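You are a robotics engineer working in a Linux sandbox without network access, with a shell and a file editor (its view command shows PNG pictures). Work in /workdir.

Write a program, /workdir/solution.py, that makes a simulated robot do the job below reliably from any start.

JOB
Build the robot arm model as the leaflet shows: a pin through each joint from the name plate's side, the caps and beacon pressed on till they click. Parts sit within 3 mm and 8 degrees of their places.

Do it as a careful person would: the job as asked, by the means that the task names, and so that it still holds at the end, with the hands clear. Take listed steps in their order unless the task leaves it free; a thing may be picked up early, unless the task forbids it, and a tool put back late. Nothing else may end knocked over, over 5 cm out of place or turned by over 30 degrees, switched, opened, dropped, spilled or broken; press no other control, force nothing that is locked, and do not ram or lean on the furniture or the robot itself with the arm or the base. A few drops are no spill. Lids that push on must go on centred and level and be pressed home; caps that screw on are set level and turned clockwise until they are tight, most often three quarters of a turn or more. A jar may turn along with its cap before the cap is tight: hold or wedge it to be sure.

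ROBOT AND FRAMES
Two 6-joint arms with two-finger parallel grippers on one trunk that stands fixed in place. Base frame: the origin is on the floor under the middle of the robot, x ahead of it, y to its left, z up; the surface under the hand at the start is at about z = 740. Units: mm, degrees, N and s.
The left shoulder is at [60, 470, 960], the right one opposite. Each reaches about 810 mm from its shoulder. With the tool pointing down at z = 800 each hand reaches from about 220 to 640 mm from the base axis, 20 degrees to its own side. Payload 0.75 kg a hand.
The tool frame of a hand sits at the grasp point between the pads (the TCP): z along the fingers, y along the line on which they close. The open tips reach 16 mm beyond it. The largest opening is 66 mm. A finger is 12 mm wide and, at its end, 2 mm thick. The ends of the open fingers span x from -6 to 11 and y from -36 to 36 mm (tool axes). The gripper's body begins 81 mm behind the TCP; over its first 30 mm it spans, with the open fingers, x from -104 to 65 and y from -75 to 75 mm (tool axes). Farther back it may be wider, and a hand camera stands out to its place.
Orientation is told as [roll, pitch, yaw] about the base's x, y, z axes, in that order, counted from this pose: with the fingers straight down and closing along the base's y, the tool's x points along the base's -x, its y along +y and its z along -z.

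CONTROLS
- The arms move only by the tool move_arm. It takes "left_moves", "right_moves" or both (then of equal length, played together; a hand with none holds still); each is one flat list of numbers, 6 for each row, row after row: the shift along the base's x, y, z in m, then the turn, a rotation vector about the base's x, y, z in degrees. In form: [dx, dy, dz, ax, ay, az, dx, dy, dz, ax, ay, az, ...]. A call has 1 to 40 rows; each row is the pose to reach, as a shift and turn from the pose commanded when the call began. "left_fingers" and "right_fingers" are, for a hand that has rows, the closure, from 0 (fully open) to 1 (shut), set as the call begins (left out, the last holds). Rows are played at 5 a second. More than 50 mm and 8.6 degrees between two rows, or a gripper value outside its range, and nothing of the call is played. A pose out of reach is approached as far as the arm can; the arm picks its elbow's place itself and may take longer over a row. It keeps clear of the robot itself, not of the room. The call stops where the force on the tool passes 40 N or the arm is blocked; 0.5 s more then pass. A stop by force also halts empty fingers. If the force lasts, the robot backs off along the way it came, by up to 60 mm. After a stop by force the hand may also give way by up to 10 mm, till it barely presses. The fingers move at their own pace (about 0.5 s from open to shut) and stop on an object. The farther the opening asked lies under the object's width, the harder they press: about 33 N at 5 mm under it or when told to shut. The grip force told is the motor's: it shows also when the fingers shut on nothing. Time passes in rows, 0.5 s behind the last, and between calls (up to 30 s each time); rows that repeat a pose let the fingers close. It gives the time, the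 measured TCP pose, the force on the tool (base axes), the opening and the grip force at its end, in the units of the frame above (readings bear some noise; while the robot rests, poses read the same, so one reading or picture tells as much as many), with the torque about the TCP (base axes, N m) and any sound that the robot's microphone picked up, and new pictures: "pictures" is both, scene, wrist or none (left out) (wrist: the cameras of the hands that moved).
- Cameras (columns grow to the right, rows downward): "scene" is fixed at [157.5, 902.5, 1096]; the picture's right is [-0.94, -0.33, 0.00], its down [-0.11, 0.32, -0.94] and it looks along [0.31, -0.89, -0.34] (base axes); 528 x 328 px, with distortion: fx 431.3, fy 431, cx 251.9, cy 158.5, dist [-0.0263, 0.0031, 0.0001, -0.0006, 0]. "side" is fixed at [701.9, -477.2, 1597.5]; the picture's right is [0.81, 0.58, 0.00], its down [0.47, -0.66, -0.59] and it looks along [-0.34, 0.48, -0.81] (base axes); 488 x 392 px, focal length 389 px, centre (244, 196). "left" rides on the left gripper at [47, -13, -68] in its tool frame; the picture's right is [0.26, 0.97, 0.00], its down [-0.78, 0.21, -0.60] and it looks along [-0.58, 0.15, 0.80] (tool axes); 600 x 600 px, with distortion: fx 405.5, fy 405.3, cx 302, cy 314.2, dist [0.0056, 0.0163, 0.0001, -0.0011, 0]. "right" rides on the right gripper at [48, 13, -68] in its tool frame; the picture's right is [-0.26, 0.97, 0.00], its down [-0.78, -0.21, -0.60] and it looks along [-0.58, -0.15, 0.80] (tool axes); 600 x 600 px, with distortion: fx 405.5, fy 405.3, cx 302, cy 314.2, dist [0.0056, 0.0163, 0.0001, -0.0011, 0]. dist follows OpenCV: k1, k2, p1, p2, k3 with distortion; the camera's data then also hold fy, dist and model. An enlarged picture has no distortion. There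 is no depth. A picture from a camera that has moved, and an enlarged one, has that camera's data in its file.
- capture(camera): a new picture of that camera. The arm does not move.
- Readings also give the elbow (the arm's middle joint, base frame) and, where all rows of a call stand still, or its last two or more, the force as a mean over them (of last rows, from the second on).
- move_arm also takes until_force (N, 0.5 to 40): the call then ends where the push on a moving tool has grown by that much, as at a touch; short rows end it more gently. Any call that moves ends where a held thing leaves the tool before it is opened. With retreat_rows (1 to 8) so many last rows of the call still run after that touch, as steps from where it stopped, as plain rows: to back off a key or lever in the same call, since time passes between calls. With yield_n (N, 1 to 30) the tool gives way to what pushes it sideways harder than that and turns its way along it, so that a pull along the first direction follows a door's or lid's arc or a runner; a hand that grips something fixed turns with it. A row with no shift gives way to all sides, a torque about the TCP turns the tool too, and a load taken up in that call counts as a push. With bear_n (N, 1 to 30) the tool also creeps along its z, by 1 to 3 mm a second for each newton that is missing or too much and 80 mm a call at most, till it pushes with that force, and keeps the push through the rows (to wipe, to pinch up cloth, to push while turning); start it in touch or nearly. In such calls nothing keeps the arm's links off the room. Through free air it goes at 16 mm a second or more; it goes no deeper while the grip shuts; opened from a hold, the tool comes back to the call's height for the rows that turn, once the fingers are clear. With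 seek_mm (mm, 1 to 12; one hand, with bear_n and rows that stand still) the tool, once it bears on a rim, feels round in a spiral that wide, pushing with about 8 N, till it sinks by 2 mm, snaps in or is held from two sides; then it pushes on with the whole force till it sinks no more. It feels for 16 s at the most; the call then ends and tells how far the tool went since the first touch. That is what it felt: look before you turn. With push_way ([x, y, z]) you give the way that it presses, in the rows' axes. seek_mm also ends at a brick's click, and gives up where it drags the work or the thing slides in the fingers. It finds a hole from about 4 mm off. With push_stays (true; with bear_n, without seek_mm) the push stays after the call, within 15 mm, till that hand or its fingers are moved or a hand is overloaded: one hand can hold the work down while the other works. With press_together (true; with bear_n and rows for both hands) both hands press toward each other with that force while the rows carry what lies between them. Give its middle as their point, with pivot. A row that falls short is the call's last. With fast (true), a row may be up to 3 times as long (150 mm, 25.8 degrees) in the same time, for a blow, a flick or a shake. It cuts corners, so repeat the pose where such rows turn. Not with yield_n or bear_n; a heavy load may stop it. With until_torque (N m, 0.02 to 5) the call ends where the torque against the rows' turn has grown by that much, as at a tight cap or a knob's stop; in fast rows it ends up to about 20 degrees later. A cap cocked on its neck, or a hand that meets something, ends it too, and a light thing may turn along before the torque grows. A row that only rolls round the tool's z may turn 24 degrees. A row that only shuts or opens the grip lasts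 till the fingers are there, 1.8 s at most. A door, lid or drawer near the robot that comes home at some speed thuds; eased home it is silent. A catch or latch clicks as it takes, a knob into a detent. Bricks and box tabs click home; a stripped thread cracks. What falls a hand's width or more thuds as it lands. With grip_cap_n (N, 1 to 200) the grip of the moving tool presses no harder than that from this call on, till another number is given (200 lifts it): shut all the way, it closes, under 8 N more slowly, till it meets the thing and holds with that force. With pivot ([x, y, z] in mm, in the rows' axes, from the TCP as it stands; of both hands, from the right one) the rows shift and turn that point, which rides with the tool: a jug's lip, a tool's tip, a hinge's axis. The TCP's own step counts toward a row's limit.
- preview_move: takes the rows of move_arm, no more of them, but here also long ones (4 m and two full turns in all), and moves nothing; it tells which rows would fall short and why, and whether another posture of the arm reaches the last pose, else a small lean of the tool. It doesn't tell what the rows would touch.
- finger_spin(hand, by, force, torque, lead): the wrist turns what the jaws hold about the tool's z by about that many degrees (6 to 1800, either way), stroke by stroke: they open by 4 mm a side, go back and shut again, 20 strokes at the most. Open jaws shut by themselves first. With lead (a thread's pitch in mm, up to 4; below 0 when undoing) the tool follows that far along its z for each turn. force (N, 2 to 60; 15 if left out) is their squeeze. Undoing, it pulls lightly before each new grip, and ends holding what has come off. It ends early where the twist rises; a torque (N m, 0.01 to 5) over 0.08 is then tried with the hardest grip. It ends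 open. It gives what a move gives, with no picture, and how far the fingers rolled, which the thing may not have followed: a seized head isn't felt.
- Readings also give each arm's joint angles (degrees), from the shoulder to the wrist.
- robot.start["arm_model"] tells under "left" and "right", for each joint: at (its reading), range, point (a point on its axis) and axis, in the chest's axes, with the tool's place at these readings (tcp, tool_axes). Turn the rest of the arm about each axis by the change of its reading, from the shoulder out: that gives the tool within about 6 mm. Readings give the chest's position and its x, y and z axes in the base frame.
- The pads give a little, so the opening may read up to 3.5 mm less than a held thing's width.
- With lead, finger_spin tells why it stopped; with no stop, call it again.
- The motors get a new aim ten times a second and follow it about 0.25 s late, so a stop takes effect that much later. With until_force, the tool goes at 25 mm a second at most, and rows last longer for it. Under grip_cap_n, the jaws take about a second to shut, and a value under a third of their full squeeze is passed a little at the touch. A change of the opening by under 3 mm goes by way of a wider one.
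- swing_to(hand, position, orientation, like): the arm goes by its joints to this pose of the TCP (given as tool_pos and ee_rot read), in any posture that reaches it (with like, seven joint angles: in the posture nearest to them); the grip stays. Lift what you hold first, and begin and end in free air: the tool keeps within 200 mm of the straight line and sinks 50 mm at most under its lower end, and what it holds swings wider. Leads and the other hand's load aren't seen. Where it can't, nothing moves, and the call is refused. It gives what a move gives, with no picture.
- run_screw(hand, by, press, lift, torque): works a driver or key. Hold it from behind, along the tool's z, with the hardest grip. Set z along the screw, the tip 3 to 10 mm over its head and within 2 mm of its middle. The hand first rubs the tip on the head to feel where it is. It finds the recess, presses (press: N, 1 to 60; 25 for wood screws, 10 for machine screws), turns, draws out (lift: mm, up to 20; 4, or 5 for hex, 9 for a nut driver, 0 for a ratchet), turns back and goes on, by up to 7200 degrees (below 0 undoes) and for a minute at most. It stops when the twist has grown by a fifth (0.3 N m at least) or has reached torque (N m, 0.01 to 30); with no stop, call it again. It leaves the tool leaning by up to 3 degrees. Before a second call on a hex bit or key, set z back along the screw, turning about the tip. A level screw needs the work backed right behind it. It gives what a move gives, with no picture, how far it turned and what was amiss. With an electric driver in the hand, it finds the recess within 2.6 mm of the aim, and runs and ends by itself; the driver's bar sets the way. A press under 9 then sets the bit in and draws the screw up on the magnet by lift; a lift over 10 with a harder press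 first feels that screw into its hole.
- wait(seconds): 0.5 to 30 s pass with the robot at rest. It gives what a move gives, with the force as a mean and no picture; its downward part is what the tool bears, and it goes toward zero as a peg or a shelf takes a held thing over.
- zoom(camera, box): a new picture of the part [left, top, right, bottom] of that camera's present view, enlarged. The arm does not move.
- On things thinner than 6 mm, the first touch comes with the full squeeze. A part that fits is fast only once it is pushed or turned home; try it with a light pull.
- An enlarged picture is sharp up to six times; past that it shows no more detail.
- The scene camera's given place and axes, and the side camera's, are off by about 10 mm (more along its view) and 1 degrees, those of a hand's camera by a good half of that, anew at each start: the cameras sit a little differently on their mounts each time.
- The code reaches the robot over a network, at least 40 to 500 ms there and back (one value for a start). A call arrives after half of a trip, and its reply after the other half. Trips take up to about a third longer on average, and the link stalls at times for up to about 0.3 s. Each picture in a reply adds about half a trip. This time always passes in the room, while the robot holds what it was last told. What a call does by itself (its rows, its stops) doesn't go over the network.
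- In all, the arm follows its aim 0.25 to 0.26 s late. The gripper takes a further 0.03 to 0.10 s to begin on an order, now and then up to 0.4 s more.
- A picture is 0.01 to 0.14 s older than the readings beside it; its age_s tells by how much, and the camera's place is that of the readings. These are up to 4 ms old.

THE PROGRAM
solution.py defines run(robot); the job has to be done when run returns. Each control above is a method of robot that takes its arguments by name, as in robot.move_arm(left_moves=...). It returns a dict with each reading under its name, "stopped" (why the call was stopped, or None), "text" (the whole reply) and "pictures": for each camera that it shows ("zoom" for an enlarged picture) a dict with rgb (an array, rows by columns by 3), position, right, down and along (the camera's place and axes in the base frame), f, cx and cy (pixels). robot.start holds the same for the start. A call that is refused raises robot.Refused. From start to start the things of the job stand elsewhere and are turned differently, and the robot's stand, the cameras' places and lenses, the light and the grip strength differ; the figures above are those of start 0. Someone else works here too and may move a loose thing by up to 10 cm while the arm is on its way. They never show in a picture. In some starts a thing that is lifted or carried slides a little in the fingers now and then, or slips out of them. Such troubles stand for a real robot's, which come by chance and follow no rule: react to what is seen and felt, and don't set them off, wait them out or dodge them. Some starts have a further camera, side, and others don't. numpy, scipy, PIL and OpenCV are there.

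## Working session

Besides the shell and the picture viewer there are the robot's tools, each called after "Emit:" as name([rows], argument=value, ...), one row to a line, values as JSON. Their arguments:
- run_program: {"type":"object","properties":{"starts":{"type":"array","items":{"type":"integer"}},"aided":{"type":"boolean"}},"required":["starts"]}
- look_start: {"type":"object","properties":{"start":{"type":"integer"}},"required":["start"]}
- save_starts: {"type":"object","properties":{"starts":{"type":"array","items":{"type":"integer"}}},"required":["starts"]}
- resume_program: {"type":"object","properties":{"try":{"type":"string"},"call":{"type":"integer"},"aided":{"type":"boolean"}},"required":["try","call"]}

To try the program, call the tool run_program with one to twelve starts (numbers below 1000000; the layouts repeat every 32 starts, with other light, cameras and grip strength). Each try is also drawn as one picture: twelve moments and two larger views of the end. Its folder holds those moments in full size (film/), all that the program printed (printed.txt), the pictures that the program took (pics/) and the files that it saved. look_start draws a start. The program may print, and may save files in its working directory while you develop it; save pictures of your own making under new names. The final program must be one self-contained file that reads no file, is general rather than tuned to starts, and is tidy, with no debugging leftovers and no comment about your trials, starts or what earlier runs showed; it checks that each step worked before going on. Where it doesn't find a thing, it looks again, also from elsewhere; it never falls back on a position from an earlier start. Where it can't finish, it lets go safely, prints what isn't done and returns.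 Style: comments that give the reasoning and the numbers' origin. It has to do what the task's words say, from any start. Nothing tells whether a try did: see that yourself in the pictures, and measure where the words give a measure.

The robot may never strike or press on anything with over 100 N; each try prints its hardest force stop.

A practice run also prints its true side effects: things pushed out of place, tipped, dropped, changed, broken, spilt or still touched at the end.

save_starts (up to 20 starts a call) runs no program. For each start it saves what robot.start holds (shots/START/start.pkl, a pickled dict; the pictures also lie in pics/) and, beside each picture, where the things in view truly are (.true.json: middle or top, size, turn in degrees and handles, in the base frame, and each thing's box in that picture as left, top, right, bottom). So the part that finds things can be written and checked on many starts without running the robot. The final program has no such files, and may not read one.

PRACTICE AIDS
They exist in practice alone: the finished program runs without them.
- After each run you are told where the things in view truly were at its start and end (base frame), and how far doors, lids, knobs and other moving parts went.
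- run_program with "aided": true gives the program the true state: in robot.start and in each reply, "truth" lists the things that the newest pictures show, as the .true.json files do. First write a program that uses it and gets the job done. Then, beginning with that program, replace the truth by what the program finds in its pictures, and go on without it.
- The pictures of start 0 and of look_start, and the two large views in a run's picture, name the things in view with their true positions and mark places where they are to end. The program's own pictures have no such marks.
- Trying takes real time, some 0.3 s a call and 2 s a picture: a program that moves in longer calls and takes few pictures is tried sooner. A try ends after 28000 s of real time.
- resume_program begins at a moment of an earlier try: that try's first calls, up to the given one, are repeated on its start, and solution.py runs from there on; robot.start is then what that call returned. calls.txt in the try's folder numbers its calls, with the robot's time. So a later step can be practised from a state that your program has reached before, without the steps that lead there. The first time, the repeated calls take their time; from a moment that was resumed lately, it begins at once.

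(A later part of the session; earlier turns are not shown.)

```bash
cd /workdir; cat src/d_see.py
```

```text
from c_arm import *


# ----------------------------------------------------------------------------
# Seeing.  Colour tells roughly where a thing is; its pose comes from fitting
# the edges of its shape to the steps in a picture.
# ----------------------------------------------------------------------------

SIZE = 600   # pixels a side, of a hand camera's picture and of an enlarged one
# Ranges of hue (degrees), saturation and value (percent), sampled from pictures after the cast is taken out.  The first
# is all that a surface may look like in shade, glare and the table's glow; the others are what plainly marks it out.
COLOURS = {
    "green": [((60, 180), (15, 100), (4, 100)), ((120, 175), (42, 100), (6, 100))],
    "mint": [((90, 200), (5, 75), (10, 100)), ((105, 185), (9, 45), (25, 100))],
    "yellow": [((26, 68), (48, 100), (12, 100)), ((39, 68), (52, 100), (20, 100))],
    "orange": [((5, 45), (47, 100), (10, 100)), ((10, 42), (66, 100), (16, 100))],
    "red": [((0, 18), (35, 100), (8, 100)), ((340, 360), (50, 100), (14, 100)), ((0, 10), (50, 100), (14, 100))],
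    "blue": [((190, 250), (18, 100), (5, 100)), ((200, 240), (50, 100), (12, 100))],
    "cream": [((15, 80), (0, 50), (15, 100)), ((34, 80), (4, 45), (22, 100)), ((0, 360), (0, 26), (90, 100))],
    "slate": [((0, 360), (0, 25), (0, 85)), ((190, 250), (13, 50), (8, 90))],
    "grey": [((0, 360), (0, 15), (8, 100)), ((0, 360), (0, 8), (20, 93)), ((170, 320), (0, 15), (20, 97))],
    "steel": [((0, 360), (0, 42), (15, 100)), ((0, 360), (0, 16), (20, 100))],
    "paper": [((0, 360), (0, 25), (30, 100)), ((0, 360), (0, 17), (42, 100))],
    "black": [((0, 360), (0, 35), (0, 40)), ((0, 360), (0, 100), (0, 14)), ((0, 360), (0, 30), (0, 30))],
}
TABLE_COLOUR = np.array([147.0, 120.0, 99.0])   # the table's median over many pictures
CELL = 4.0   # mm, of a map of the table
RANDOM = np.random.default_rng(0)


def sample(image, uv):
    uv = uv.astype(np.float32)
    return cv2.remap(image, uv[..., 0], uv[..., 1], cv2.INTER_LINEAR, borderMode=cv2.BORDER_REPLICATE)


def drawn_from(covariance, count):
    """Random steps with this covariance; the first is no step at all."""
    values, vectors = np.linalg.eigh(covariance)
    return np.vstack([0 * values, RANDOM.normal(size=(count - 1, len(values))) * np.sqrt(np.abs(values)) @ vectors.T])


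class Fit:
    """A thing's pose in a camera's frame, how well its edges match there (0 to 1), and how firmly they fix it."""

    def __init__(self, where, score=0.0, firmness=None):
        self.pose, self.score, self.firmness = where, score, firmness


class Picture:
    """A picture from a hand camera.  Poses in here are in the camera's frame."""

    def __init__(self, arm, shot):
        self.arm, self.reading = arm, arm.reading
        self.f, self.centre = shot["f"], np.array([shot["cx"], shot["cy"]]) - 0.5
        rgb = cv2.GaussianBlur(shot["rgb"].astype(np.float32), (0, 0), 0.8)
        if arm.white is None:
            hue, saturation, value = cv2.cvtColor(rgb, cv2.COLOR_RGB2HSV).transpose(2, 0, 1)
            wood = np.median(rgb[(hue > 8) & (hue < 48) & (saturation > 0.14) & (saturation < 0.6) & (value > 60)], axis=0)
            arm.white = (TABLE_COLOUR / wood / np.mean(TABLE_COLOUR / wood)).astype(np.float32)
        self.rgb = cv2.convertScaleAbs(rgb * arm.white)
        self.hsv = cv2.cvtColor(self.rgb, cv2.COLOR_RGB2HSV_FULL)
        self.clear = np.ones((SIZE, SIZE), np.uint8)   # where the view is not blocked by a hand
        self.clear[:3], self.clear[-3:], self.clear[:, :3], self.clear[:, -3:] = 0, 0, 0, 0

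    @property
    def pose(self):
        return self.arm.tool_at(self.reading + self.arm.offsets) @ self.arm.mount

    def expects(self, thing):
        return inv(self.arm.mount) @ thing.local if thing.parent is self.arm else inv(self.pose) @ thing.pose

    def project(self, points):
        return points[..., :2] / np.maximum(points[..., 2:], 5) * self.f + self.centre

    def blank(self, mask, solids, T, margin):
        """Clears the mask where the solids show, and `margin` pixels round them."""
        for solid in solids:
            points = apply(T, solid)
            if points[:, 2].min() > 5:
                outline = cv2.convexHull(np.round(self.project(points)).astype(np.int32))
                cv2.fillConvexPoly(mask, outline, 0)
                cv2.polylines(mask, [outline], True, 0, int(2 * margin) + 1)

    def blank_hands(self, other):
        self.blank(self.clear, fingers_at(self.arm.width), inv(self.arm.mount), 2 + self.f / 300)
        self.blank(self.clear, fingers_at(other.width) + [box(*spans) for *spans, _ in HAND_BODY], inv(self.pose) @ other.tool, self.f / 200)

    def coloured(self, thing):
        """Per pixel: 255 where it plainly has the thing's colour, 96 where it may have."""
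        mask = np.zeros((SIZE, SIZE), np.uint8)
        for name in thing.colours:
            for k, ranges in enumerate(COLOURS[name]):
                low, high = np.round(np.transpose(ranges) * (255 / 360, 2.55, 2.55))
                mask |= cv2.inRange(self.hsv, tuple(low), tuple(high)) & (255 if k else 96)
        return mask

    def edges(self, thing, T, others=None, most=260):
        """A thing's edge samples: their points, pixels, normals there (outward on outlines) and which are outlines.

        With `others` given, those hidden by these things or by the fingers or beyond the picture are left out.
        """
        shape = thing.shape
        index, outline = shape.visible_edges(inv(T)[:3, 3])
        points = apply(T, shape.edge[index])
        shown = points[:, 2] > 12
        if others is not None and len(index):
            shown &= sample(self.clear, self.project(points)[None])[0] > 0
            nearer = points - 1.5 * unit(points)   # so that what a thing rests on does not hide it
            for other, where in others:
                shown[shown] = ~other.shape.hides(inv(where)[:3, 3], apply(inv(where), nearer[shown]), 0.2)
        normal = np.cross(unit(points), shape.edge_way[index] @ T[:3, :3].T)
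        normal *= np.where((normal * ((shape.face1 + shape.face2)[index] @ T[:3, :3].T)).sum(1) < 0, -1, 1)[:, None]
        # Samples are picked evenly along the edges as they look, so that a foreshortened edge counts for less.
        run = np.cumsum(np.r_[0, norm(normal) * shown])
        count = min(most, int(run[-1]))
        keep = np.searchsorted(run, (np.arange(count) + 0.5) * run[-1] / max(count, 1)) - 1
        return points[keep], self.project(points[keep]), unit(normal[keep, :2]), outline[keep], run[-1] / max(norm(normal).sum(), 1)

    def slopes(self, T, points, normal):
        """How far (pixels) each edge sample moves along its normal for steps of the thing in its own axes."""
        push = self.f * np.c_[normal, -(normal * points[:, :2]).sum(1) / points[:, 2]] / points[:, 2:]
        return np.c_[push @ T[:3, :3], np.radians(np.cross(points - T[:3, 3], push)) @ T[:3, :3]]

    def steps_across(self, colour, uv, normal, outline, reach):
        """The four likeliest steps in the picture across each edge sample: their offsets and strengths."""
        k = np.arange(-reach - 3, reach + 4)
        line = uv[:, None] + normal[:, None] * k[:, None]
        aside = 1.5 * (normal[:, ::-1] * (1, -1))[:, None]
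        left, middle, right = (sample(self.rgb, line + s * aside).astype(np.float32) for s in (-1, 0, 1))
        profile = (left + middle + right) / 3
        rise = norm(profile[:, 3:-1] - profile[:, 1:-3])
        before, here, after = rise[:, :-2], rise[:, 1:-1], rise[:, 2:]
        peak = (here >= before) & (here > after) & (here > 0.8 * norm(right - left)[:, 3:-3]) & (sample(self.clear, line)[:, 3:-3] > 0)
        grain = 3 + 0.03 * profile[:, 3:-3].max(2)
        own = np.minimum(0.3 + sample(colour, line) / 200, 1)
        inside, outside = np.maximum(own[:, :-6], own[:, 1:-5]), own[:, 6:]
        strength = peak * here ** 2 / (here ** 2 + grain ** 2) * inside * np.where(outline[:, None], 1 - 0.4 * (outside == 1), 0.43 + 0.57 * outside)
        offset = k[3:-3] + np.clip(0.5 * (before - after) / np.minimum(before - 2 * here + after, -1e-3), -0.5, 0.5)
        best = np.argsort(-strength * (1 - 0.3 * np.abs(offset) / reach), axis=1)[:, :4]
        return np.take_along_axis(offset, best, 1), np.take_along_axis(strength, best, 1)

    def fit(self, thing, T, expected, doubt, reach, others):
        """Draws a pose onto the edges found within `reach` pixels, weighed against the expected pose and its doubt."""
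        colour = self.coloured(thing)
        scale = self.f / max(apply(T, thing.shape.middle)[2], 40)
        fine = math.hypot(0.9, 0.2 * scale)   # a right edge lies within a pixel and the 0.2 mm that a shape may be off
        # Blur and glare swell or shrink an outline, that of steel most, which would pass for distance: a seventh unknown.
        trust = np.diag(np.full(7, ((0.7 if "steel" in thing.colours else 3) / fine) ** 2))
        trust[:6, :6] = np.linalg.inv(doubt)
        for stage, span in enumerate(np.geomspace(max(reach, 3 * fine), 3 * fine, 3)):
            points, uv, normal, outline, share = self.edges(thing, T, others)
            if len(points) < 12:
                return Fit(T)
            offset, strength = self.steps_across(colour, uv, normal, outline, int(span) + 1)
            J, away = np.c_[self.slopes(T, points, normal), outline], np.r_[own_step(expected, T), 0]
            # Samples of one edge err together, so that a whole shape counts like some forty free ones.
            worth = np.where(outline, 1.0, 0.3)
            worth *= 40 * share / worth.sum()
            # Parallel edges make false fits, so the first stage sets out from several poses at once.
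            steps = drawn_from(np.linalg.inv(trust + J.T @ J / len(J) * (4 / span) ** 2), 1 if stage else 16)
            for blur in np.geomspace(max(span / 3.5, fine), max(span / 10, fine), 6):
                match = strength * np.exp(-0.5 * ((offset - (steps @ J.T)[..., None]) / blur) ** 2)
                weight = match / (match.sum(2, keepdims=True) + 0.2) * worth[:, None] / blur ** 2
                firmness = (J.T * weight.sum(2)[:, None]) @ J
                steps = np.linalg.solve(firmness + trust, ((weight * offset).sum(2) @ J - trust @ away)[..., None])[..., 0]
            scores = match.max(2) @ worth / worth.sum() - 0.003 * (((away + steps) @ trust) * (away + steps)).sum(1)
            best = scores.argmax()
            T = stepped(T, steps[best, :6])
        F = firmness[best]
        return Fit(T, scores[best], F[:6, :6] - np.outer(F[6, :6], F[6, :6]) / (F[6, 6] + trust[6, 6]))

    def search(self, thing, poses, reach):
        """Slides each pose over a small copy of the picture by up to `reach` pixels; returns them, best match first."""
        middle = apply(poses[0], thing.shape.middle)
        centre, scale = self.project(middle), min(1.5, 32 * middle[2] / (self.f * thing.shape.radius))
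        r = int(reach * scale) + 1
        half = r + 48
        grid = centre + np.stack(np.meshgrid(*[np.arange(-half, half + 1) / scale] * 2), -1)
        image = np.sqrt(sample(cv2.GaussianBlur(self.rgb, (0, 0), 0.45 / scale), grid).astype(np.float32) + 4) * 16
        dx, dy = cv2.Sobel(image, -1, 1, 0), cv2.Sobel(image, -1, 0, 1)
        edge = cv2.Canny(dx.astype(np.int16), dy.astype(np.int16), 18, 30, L2gradient=True) > 0
        facing = 0.5 * np.arctan2(2 * (dx * dy).sum(2), (dx * dx - dy * dy).sum(2))
        colour, clear = cv2.GaussianBlur(self.coloured(thing), (0, 0), 0.7 / scale), sample(self.clear, grid) > 0
        maps = []
        for a in np.arange(16) * math.pi / 8:
            far = cv2.distanceTransform((~(edge & clear & (np.abs(np.cos(facing - a)) > 0.92))).astype(np.uint8), cv2.DIST_L2, 3)
            inside = sample(colour, grid - np.array([math.cos(a), math.sin(a)]) * 2 / scale)
            maps.append(np.where(clear, np.clip(1.15 - far / 2.6, 0, 1) * np.minimum(60 + 1.5 * inside, 255), 90).astype(np.uint8))
        windows = np.lib.stride_tricks.sliding_window_view(np.array(maps), (2 * r + 1, 2 * r + 1), axis=(1, 2))
        found = []
        for T in poses:
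            T = turned_about(T, turn_onto(apply(T, thing.shape.middle), middle), np.zeros(3))
            _, uv, normal, outline, _ = self.edges(thing, T, most=130)
            u, v = np.clip(np.round((uv - centre) * scale) + 48, 0, 96).astype(int).T
            bins = np.round(np.arctan2(normal[:, 1], normal[:, 0]) * 8 / math.pi).astype(int) % 16
            hits = windows[bins, v, u]
            total = hits.sum(0, dtype=np.int32) + hits[outline].sum(0, dtype=np.int32)
            at = centre + (np.array(np.unravel_index(total.argmax(), total.shape))[::-1] - r) / scale
            way = np.r_[(at - self.centre) / self.f, 1]
            found.append((total.max() / (1 + len(u) + outline.sum()), moved(T, way * middle[2] - middle)))
        return [T for _, T in sorted(found, key=lambda f: -f[0])]


class Belief:
    """One Kalman filter for the poses of all things, the arms' joint offsets and the cameras' places on the hands.

    Every thing fitted in a picture thus also calibrates the arm that took it, and what a hand holds, what it
    aims at and the hand itself end up right relative to each other, which is all that a fit needs.
    """

    log=[];strays=[];rivals=[]#DEV
    # Right fits score 0.5 to 0.9 and chance fits up to 0.25, or 0.45 when many places are tried.
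    LIKELY, SURE, GOOD = 0.33, 0.45, 0.62

    def __init__(self, kit, arms):
        self.things = kit.things
        members = kit.things + [m for arm in arms for m in (arm, (arm, "usual"), (arm, "mount"), arm.jaws)]
        self.slot = {member: slice(6 * k, 6 * k + 6) for k, member in enumerate(members)}
        self.P = np.zeros((6 * len(members),) * 2)
        self.posture = {arm: np.full(6, 1e4) for arm in arms}
        for arm in arms:
            self.put(arm.jaws, arm, arm.tool, 0.1, 0.05)
            self.doubt_calibration(arm)

    def reset(self, member, covariance):
        s = self.slot[member]
        self.P[s], self.P[:, s] = 0, 0
        self.P[s, s] = covariance

    def doubt_calibration(self, arm):
        self.reset((arm, "usual"), np.diag([0.8, 0.7, 0.9, 3, 1.8, 4]) ** 2)
        self.reset((arm, "mount"), np.diag([4, 4, 5, 0.7, 0.7, 0.7]) ** 2)

    def put(self, thing, parent, where, mm, degrees, frame=None):
        """Sets a thing's pose anew, with a doubt as for `shake`."""
        thing.parent, thing.local = parent, inv(parent.pose) @ where if parent else where
        self.reset(thing, 0)
        self.shake(thing, mm, degrees, frame)

    def shake(self, thing, mm, degrees, frame=None):
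        """Allows that a thing has moved so much, along and about a frame's axes (else the robot's, at its middle)."""
        frame = pose(p=thing.middle) if frame is None else frame
        spread = lever(inv(thing.pose) @ frame) * np.r_[np.broadcast_to(mm, 3), np.broadcast_to(degrees, 3)]
        self.P[self.slot[thing], self.slot[thing]] += spread @ spread.T

    def loosen(self, root):
        """After a touch the model may have slid on the table, and its parts may lean as far as their play lets them."""
        self.shake(root, (1, 1, 0), (0, 0, 0.7))
        for part in sorted(self.things, key=lambda t: len(t.chain)):
            if part.mate and part.parent is part.mate and root in part.chain:
                sideways = abs(part.seat[2, 2]) < 0.5   # nothing draws a pin or a cap home
                self.put(part, part.mate, part.goal @ shift(z=max(part.short, 0) * sideways), (0.3, 0.3, 1.5 if sideways else 0.3), 1.6,
                         part.goal @ shift(*part.tip + part.depth / 2 * Z))

    def visit(self, arm, reading):
        """A tenth of a degree of each offset changes with posture: what is known of that part fades as the arm moves."""
        keep = math.exp(-norm(reading - self.posture[arm]) / 40)
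        self.posture[arm] = reading
        now, usual = self.slot[arm], self.slot[arm, "usual"]
        arm.offsets = keep * arm.offsets + (1 - keep) * arm.usual
        self.P[now] = keep * self.P[now] + (1 - keep) * self.P[usual]
        self.P[:, now] = keep * self.P[:, now] + (1 - keep) * self.P[:, usual]
        self.P[now, now] += (1 - keep ** 2) * 0.13 ** 2 * np.eye(6)

    def levers(self, picture, thing):
        """How the thing's pose in the picture changes with each number in the filter."""
        arm, seen = picture.arm, picture.expects(thing)
        G = np.zeros((6, len(self.P)))
        G[:, self.slot[thing]], G[:, self.slot[arm, "mount"]] = np.eye(6), -lever(inv(seen))
        if thing.parent is not arm:
            back = inv(thing.pose)
            for link in thing.chain[1:]:
                G[:, self.slot[link]] = lever(back @ link.pose) @ (link.own_steps(link.q) if isinstance(link, Arm) else np.eye(6))
            G[:, self.slot[arm]] = -lever(inv(arm.mount @ seen)) @ arm.own_steps(picture.reading + arm.offsets)
        return G

    def correct(self, change):
        for member, s in self.slot.items():
            if isinstance(member, Arm):
                member.offsets, member.usual = member.offsets + change[s], member.usual + change[self.slot[member, "usual"]]
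                member.mount = stepped(member.mount, change[self.slot[member, "mount"]])
            elif isinstance(member, Thing) and member.known:
                member.local = stepped(member.local, change[s])

    def learn(self, picture, thing, fit):
        for _ in range(2):   # large corrections are not quite linear
            G = self.levers(picture, thing)
            shared = self.P @ G.T
            self.correct(shared @ np.linalg.solve(G @ shared, own_step(picture.expects(thing), fit.pose)))
        self.P -= shared @ np.linalg.solve(np.eye(6) + fit.firmness @ G @ shared, fit.firmness) @ shared.T
        self.P = (self.P + self.P.T) / 2

    def in_the_way(self, picture, thing, where):
        """The other things that may hide part of this one, with their poses."""
        middle, near = apply(where, thing.shape.middle), []
        for other in self.things:
            if other.known and other is not thing and thing is not picture.arm.jaws:
                T = picture.expects(other)
                centre = apply(T, other.shape.middle)
                share = np.clip(centre @ middle / (middle @ middle), 0, 1)
                if norm(centre - share * middle) < other.shape.radius + thing.shape.radius:
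                    near.append((other, T))
        return near

    def share_shown(self, picture, thing):
        where = picture.expects(thing)
        middle = apply(where, thing.shape.middle)
        size = picture.f * thing.shape.radius / max(middle[2], 5)
        if middle[2] < 15 or np.abs(picture.project(middle) - SIZE / 2).max() > SIZE / 2 + size:
            return 0.0
        return picture.edges(thing, where, self.in_the_way(picture, thing, where))[4]

    def match(self, picture, thing, start=None):
        """The best fit of a thing in a picture, within what is in doubt."""
        expected, G = picture.expects(thing), self.levers(picture, thing)
        doubt, others = G @ self.P @ G.T, self.in_the_way(picture, thing, expected)
        points, _, normal, _, _ = picture.edges(thing, expected, [])
        if not len(points):
            return Fit(expected)
        J = picture.slopes(expected, points, normal)
        reach = 3 * math.sqrt(np.quantile(((J @ doubt) * J).sum(1), 0.8))
        near = 6 + 0.15 * min(picture.f * thing.shape.radius / points[:, 2].mean(), 200)
        starts = [expected if start is None else start]
        if reach > near and start is None:
            starts += picture.search(thing, [stepped(expected, s) for s in drawn_from(doubt, 30)], min(reach, 200))[:3]
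        return max((picture.fit(thing, T, expected, doubt, min(reach, near), others) for T in starts), key=lambda f: f.score)

    def observe(self, picture, thing, least=0.3, keen=False):
        """Looks for a thing where it should be, and learns from it.  Returns the score, None if too little shows.

        If `keen`, a weaker match will do, and the thing is also sought farther off, in case it was pushed or has slid.
        """
        self.visit(picture.arm, picture.reading)
        share = self.share_shown(picture, thing)
        if share < least:
            return None
        fit = self.match(picture, thing)
        # A small part matches something nearly anywhere, so it takes more to believe that one has strayed.
        content, gain = (self.SURE, 0.2) if thing.mate else (self.GOOD, 0.12)
        if keen and fit.score < content and share > 2 * least:
            narrow = self.P.copy()
            self.shake(thing, *(((6, 6, 0), (0, 0, 4)) if not thing.mate else (2, 4) if thing.parent is thing.mate else (6, 12)))
            wider = self.match(picture, thing)
            if wider.score > max(fit.score + gain, self.SURE):
                self.strays.append((thing.name, round(100 * fit.score), own_step(fit.pose, wider.pose)))#DEV
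                fit = wider
            else:
                self.P = narrow
        if fit.score > (self.LIKELY if keen else self.SURE):
            self.learn(picture, thing, fit)
        return fit.score

    def colour_map(self, thing, pictures, height):
        """Points over the table, and how often each shows a thing's colour where no known thing accounts for it."""
        grid = np.stack(np.broadcast_arrays(np.arange(185, 900, CELL)[:, None], np.arange(-590, 550, CELL), height), -1)
        votes, views = np.zeros((2,) + grid.shape[:2], np.float32)
        for picture in pictures:
            free, colour = picture.clear.copy(), picture.coloured(thing)
            for other in self.things:
                if other.known and other is not thing:
                    where = picture.expects(other)
                    margin = 2 * picture.f / max(norm(where[:3, 3]), 50)
                    if other.mate or "paper" in other.colours:
                        picture.blank(free, other.shape.solids, where, margin)
                    else:   # parts may lie on a tray or on the base
                        beside = np.full_like(colour, 255)
                        picture.blank(beside, other.shape.solids, where, margin)
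                        colour &= beside | ~picture.coloured(other)
            uv = picture.project(apply(inv(picture.pose), grid))
            shown = sample(free, uv)
            views += shown
            votes += shown * (sample(colour, uv) > 127)
        return grid, votes / (views + 0.5)

    def find_leaflet(self, leaflet, pictures):
        """Its top is lost against the wall, but its foot is a step from wood to paper of known length."""
        grid, paper = self.colour_map(leaflet, pictures, TABLE)
        cells = np.stack(np.meshgrid(*[np.arange(-250, 251, CELL)] * 2, indexing="ij"), -1)
        matches = {}
        for yaw in range(-50, 51, 2):
            back, aside = np.moveaxis(cells @ rot(Z, yaw)[:2, :2], -1, 0)
            near = (np.abs(back) < 20) & (np.abs(aside) < 245)
            sheet = near & (back > 0) & (np.abs(aside) < 212)
            matches[yaw] = cv2.filter2D(paper, -1, sheet / sheet.sum() - (near & ~sheet) / (near & ~sheet).sum())
        yaw = max(matches, key=lambda a: matches[a].max())
        if matches[yaw].max() > 0.3:
            self.put(leaflet, None, pose(rot(Z, yaw), grid.reshape(-1, 3)[matches[yaw].argmax()]), 4, 1)
        return leaflet.known

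    def spots(self, thing, pictures):
        """Where a thing may lie, by its colour; likeliest first."""
        grid, share = self.colour_map(thing, pictures, apply(thing.lying(thing.rests[0], (0, 0)), thing.shape.middle)[2])
        radius = thing.shape.radius / CELL
        # A thing stands out from what is round it: a wide patch of its colour counts for little.
        share = cv2.GaussianBlur(share, (0, 0), 0.4 * radius) - 0.8 * cv2.GaussianBlur(share, (0, 0), 1.2 * radius)
        share[:2], share[-2:], share[:, :2], share[:, -2:] = 1, 1, 1, 1   # walls and floor peak at the border
        peaks = (share == cv2.dilate(share, np.ones((int(radius) | 3,) * 2))) & (share > 0.01) & (share < 1)
        return grid[peaks][np.argsort(-share[peaks])]

    def guesses(self, thing, picture, spot, mm, degrees):
        """Fits of a thing near a spot on the table, in each way that it can lie."""
        self.visit(picture.arm, picture.reading)
        camera = picture.pose
        eye, size = camera[:3, 3], picture.f * thing.shape.radius / max(apply(inv(camera), spot)[2], 50)
        for rest in thing.rests:
            same = sum(angle(rest @ T[:3, :3] @ rest.T @ Z, Z) < 1 for T in thing.twins)
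            poses = [thing.lying(rot(Z, yaw) @ rest, spot) for yaw in np.arange(0, 360 / same, 10)]
            for T in camera @ picture.search(thing, inv(camera) @ poses, 0.8 * size + 4)[:3]:
                ray = apply(T, thing.shape.middle) - eye
                middle = eye + ray * (apply(poses[0], thing.shape.middle) - eye)[2] / ray[2]
                self.put(thing, None, thing.lying(T[:3, :3], middle), (15, 15, mm), (degrees, degrees, 15))
                yield self.match(picture, thing, picture.expects(thing))

    def reconsider(self, picture, thing):
        """From afar a part may look much the same with another side up; a close view tells."""
        self.visit(picture.arm, picture.reading)
        if self.share_shown(picture, thing) > 0.6:
            before, first = (thing.local, self.P.copy()), self.match(picture, thing)
            rival = max(self.guesses(thing, picture, thing.middle, 4, 7), key=lambda f: f.score)
            thing.local, self.P = before
            self.rivals.append((thing.name, first.score, rival.score, gap(first.pose, thing.twin_near(rival.pose, first.pose))))#DEV
            if rival.score > max(first.score + 0.1, self.GOOD):
                self.strays.append(("RIVAL " + thing.name, round(100 * first.score), own_step(first.pose, rival.pose)))#DEV
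                self.put(thing, None, picture.pose @ thing.twin_near(rival.pose, first.pose), 3, 4)
                self.settle(thing)

    def find(self, thing, pictures, mm=4, degrees=7, enough=SURE):
        """Looks for a thing all over the table, allowing it so much height and tilt.  Returns its score, 0 if it is not found."""
        best, before = (enough, None, None), (thing.parent, thing.local)
        for spot in self.spots(thing, pictures)[:6]:
            self.put(thing, None, thing.lying(thing.rests[0], spot), 0, 0)
            around = spot + np.c_[arc(thing.shape.radius), np.zeros(36)] * [[[0.5]], [[0.9]]]
            worth = {p: sample(p.clear, p.project(apply(inv(p.pose), around))).mean() ** 3 * self.share_shown(p, thing)
                     * p.f / norm(p.pose[:3, 3] - spot) for p in pictures}
            views = [p for p in sorted(worth, key=worth.get)[:-4:-1] if worth[p] > 0.3 * max(worth.values())]
            for fit in sorted(self.guesses(thing, views[0], spot, mm, degrees), key=lambda f: -f.score)[:3] if views else ():
                if fit.score > best[0] - 0.1:
                    self.put(thing, None, views[0].pose @ fit.pose, 2.5, 3)
                    score = np.mean([fit.score] + [self.match(p, thing).score for p in views[1:]])
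                    score *= min(1, 0.5 + self.share_shown(views[0], thing))
                    self.log.append((thing.name,spot,views[0],fit,score))#DEV
                    best = max(best, (score, thing.pose, views), key=lambda b: b[0])
            if best[0] > 0.72:
                break
        self.score = best[0]#DEV
        _, where, views = best
        if not views:
            thing.parent, thing.local = before
        elif thing.mate:
            self.put(thing, None, where, 3, 4)
        else:   # the base and the trays lie flat, which tells the arms where the table is
            self.put(thing, None, thing.lying(rot(Z, heading(where[:, 0])), apply(where, thing.shape.middle)), (30, 30, 0.1), (0.05, 0.05, 6))
        for picture in views or ():
            self.observe(picture, thing)
        if views and thing.mate:
            self.settle(thing)
        return best[0] if views else 0.0

    def settle(self, thing):
        """A part with nothing else near it lies on the table, which tells its height and tilt better than pictures do."""
        R = thing.pose[:3, :3]
        up = max((R @ twin[:3, :3] @ rest[2] for rest in thing.rests for twin in thing.twins), key=lambda v: v[2])
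        flat = thing.lying(turn_onto(up, Z) @ R, thing.middle)
        edges = apply(flat, thing.shape.edge)
        limit = 35 if all(t.known for t in self.things if t.mate) else 12   # else it may lie on a part that is not found yet
        if max(gap(flat, thing.pose)) < limit and all(t.shape.distance(apply(inv(t.pose), edges), 9).min() > 3
                                                      for t in self.things if t.known and t is not thing):
            self.put(thing, None, flat, (3, 3, 0.5), (1, 1, 4))

    def find_anyhow(self, thing, pictures):
        """A part that does not lie plainly on the table may lie on another."""
        score = self.find(thing, pictures)
        return thing.mate and score < self.GOOD and self.find(thing, pictures, 12, 16, max(score + 0.04, self.SURE)) or score
```

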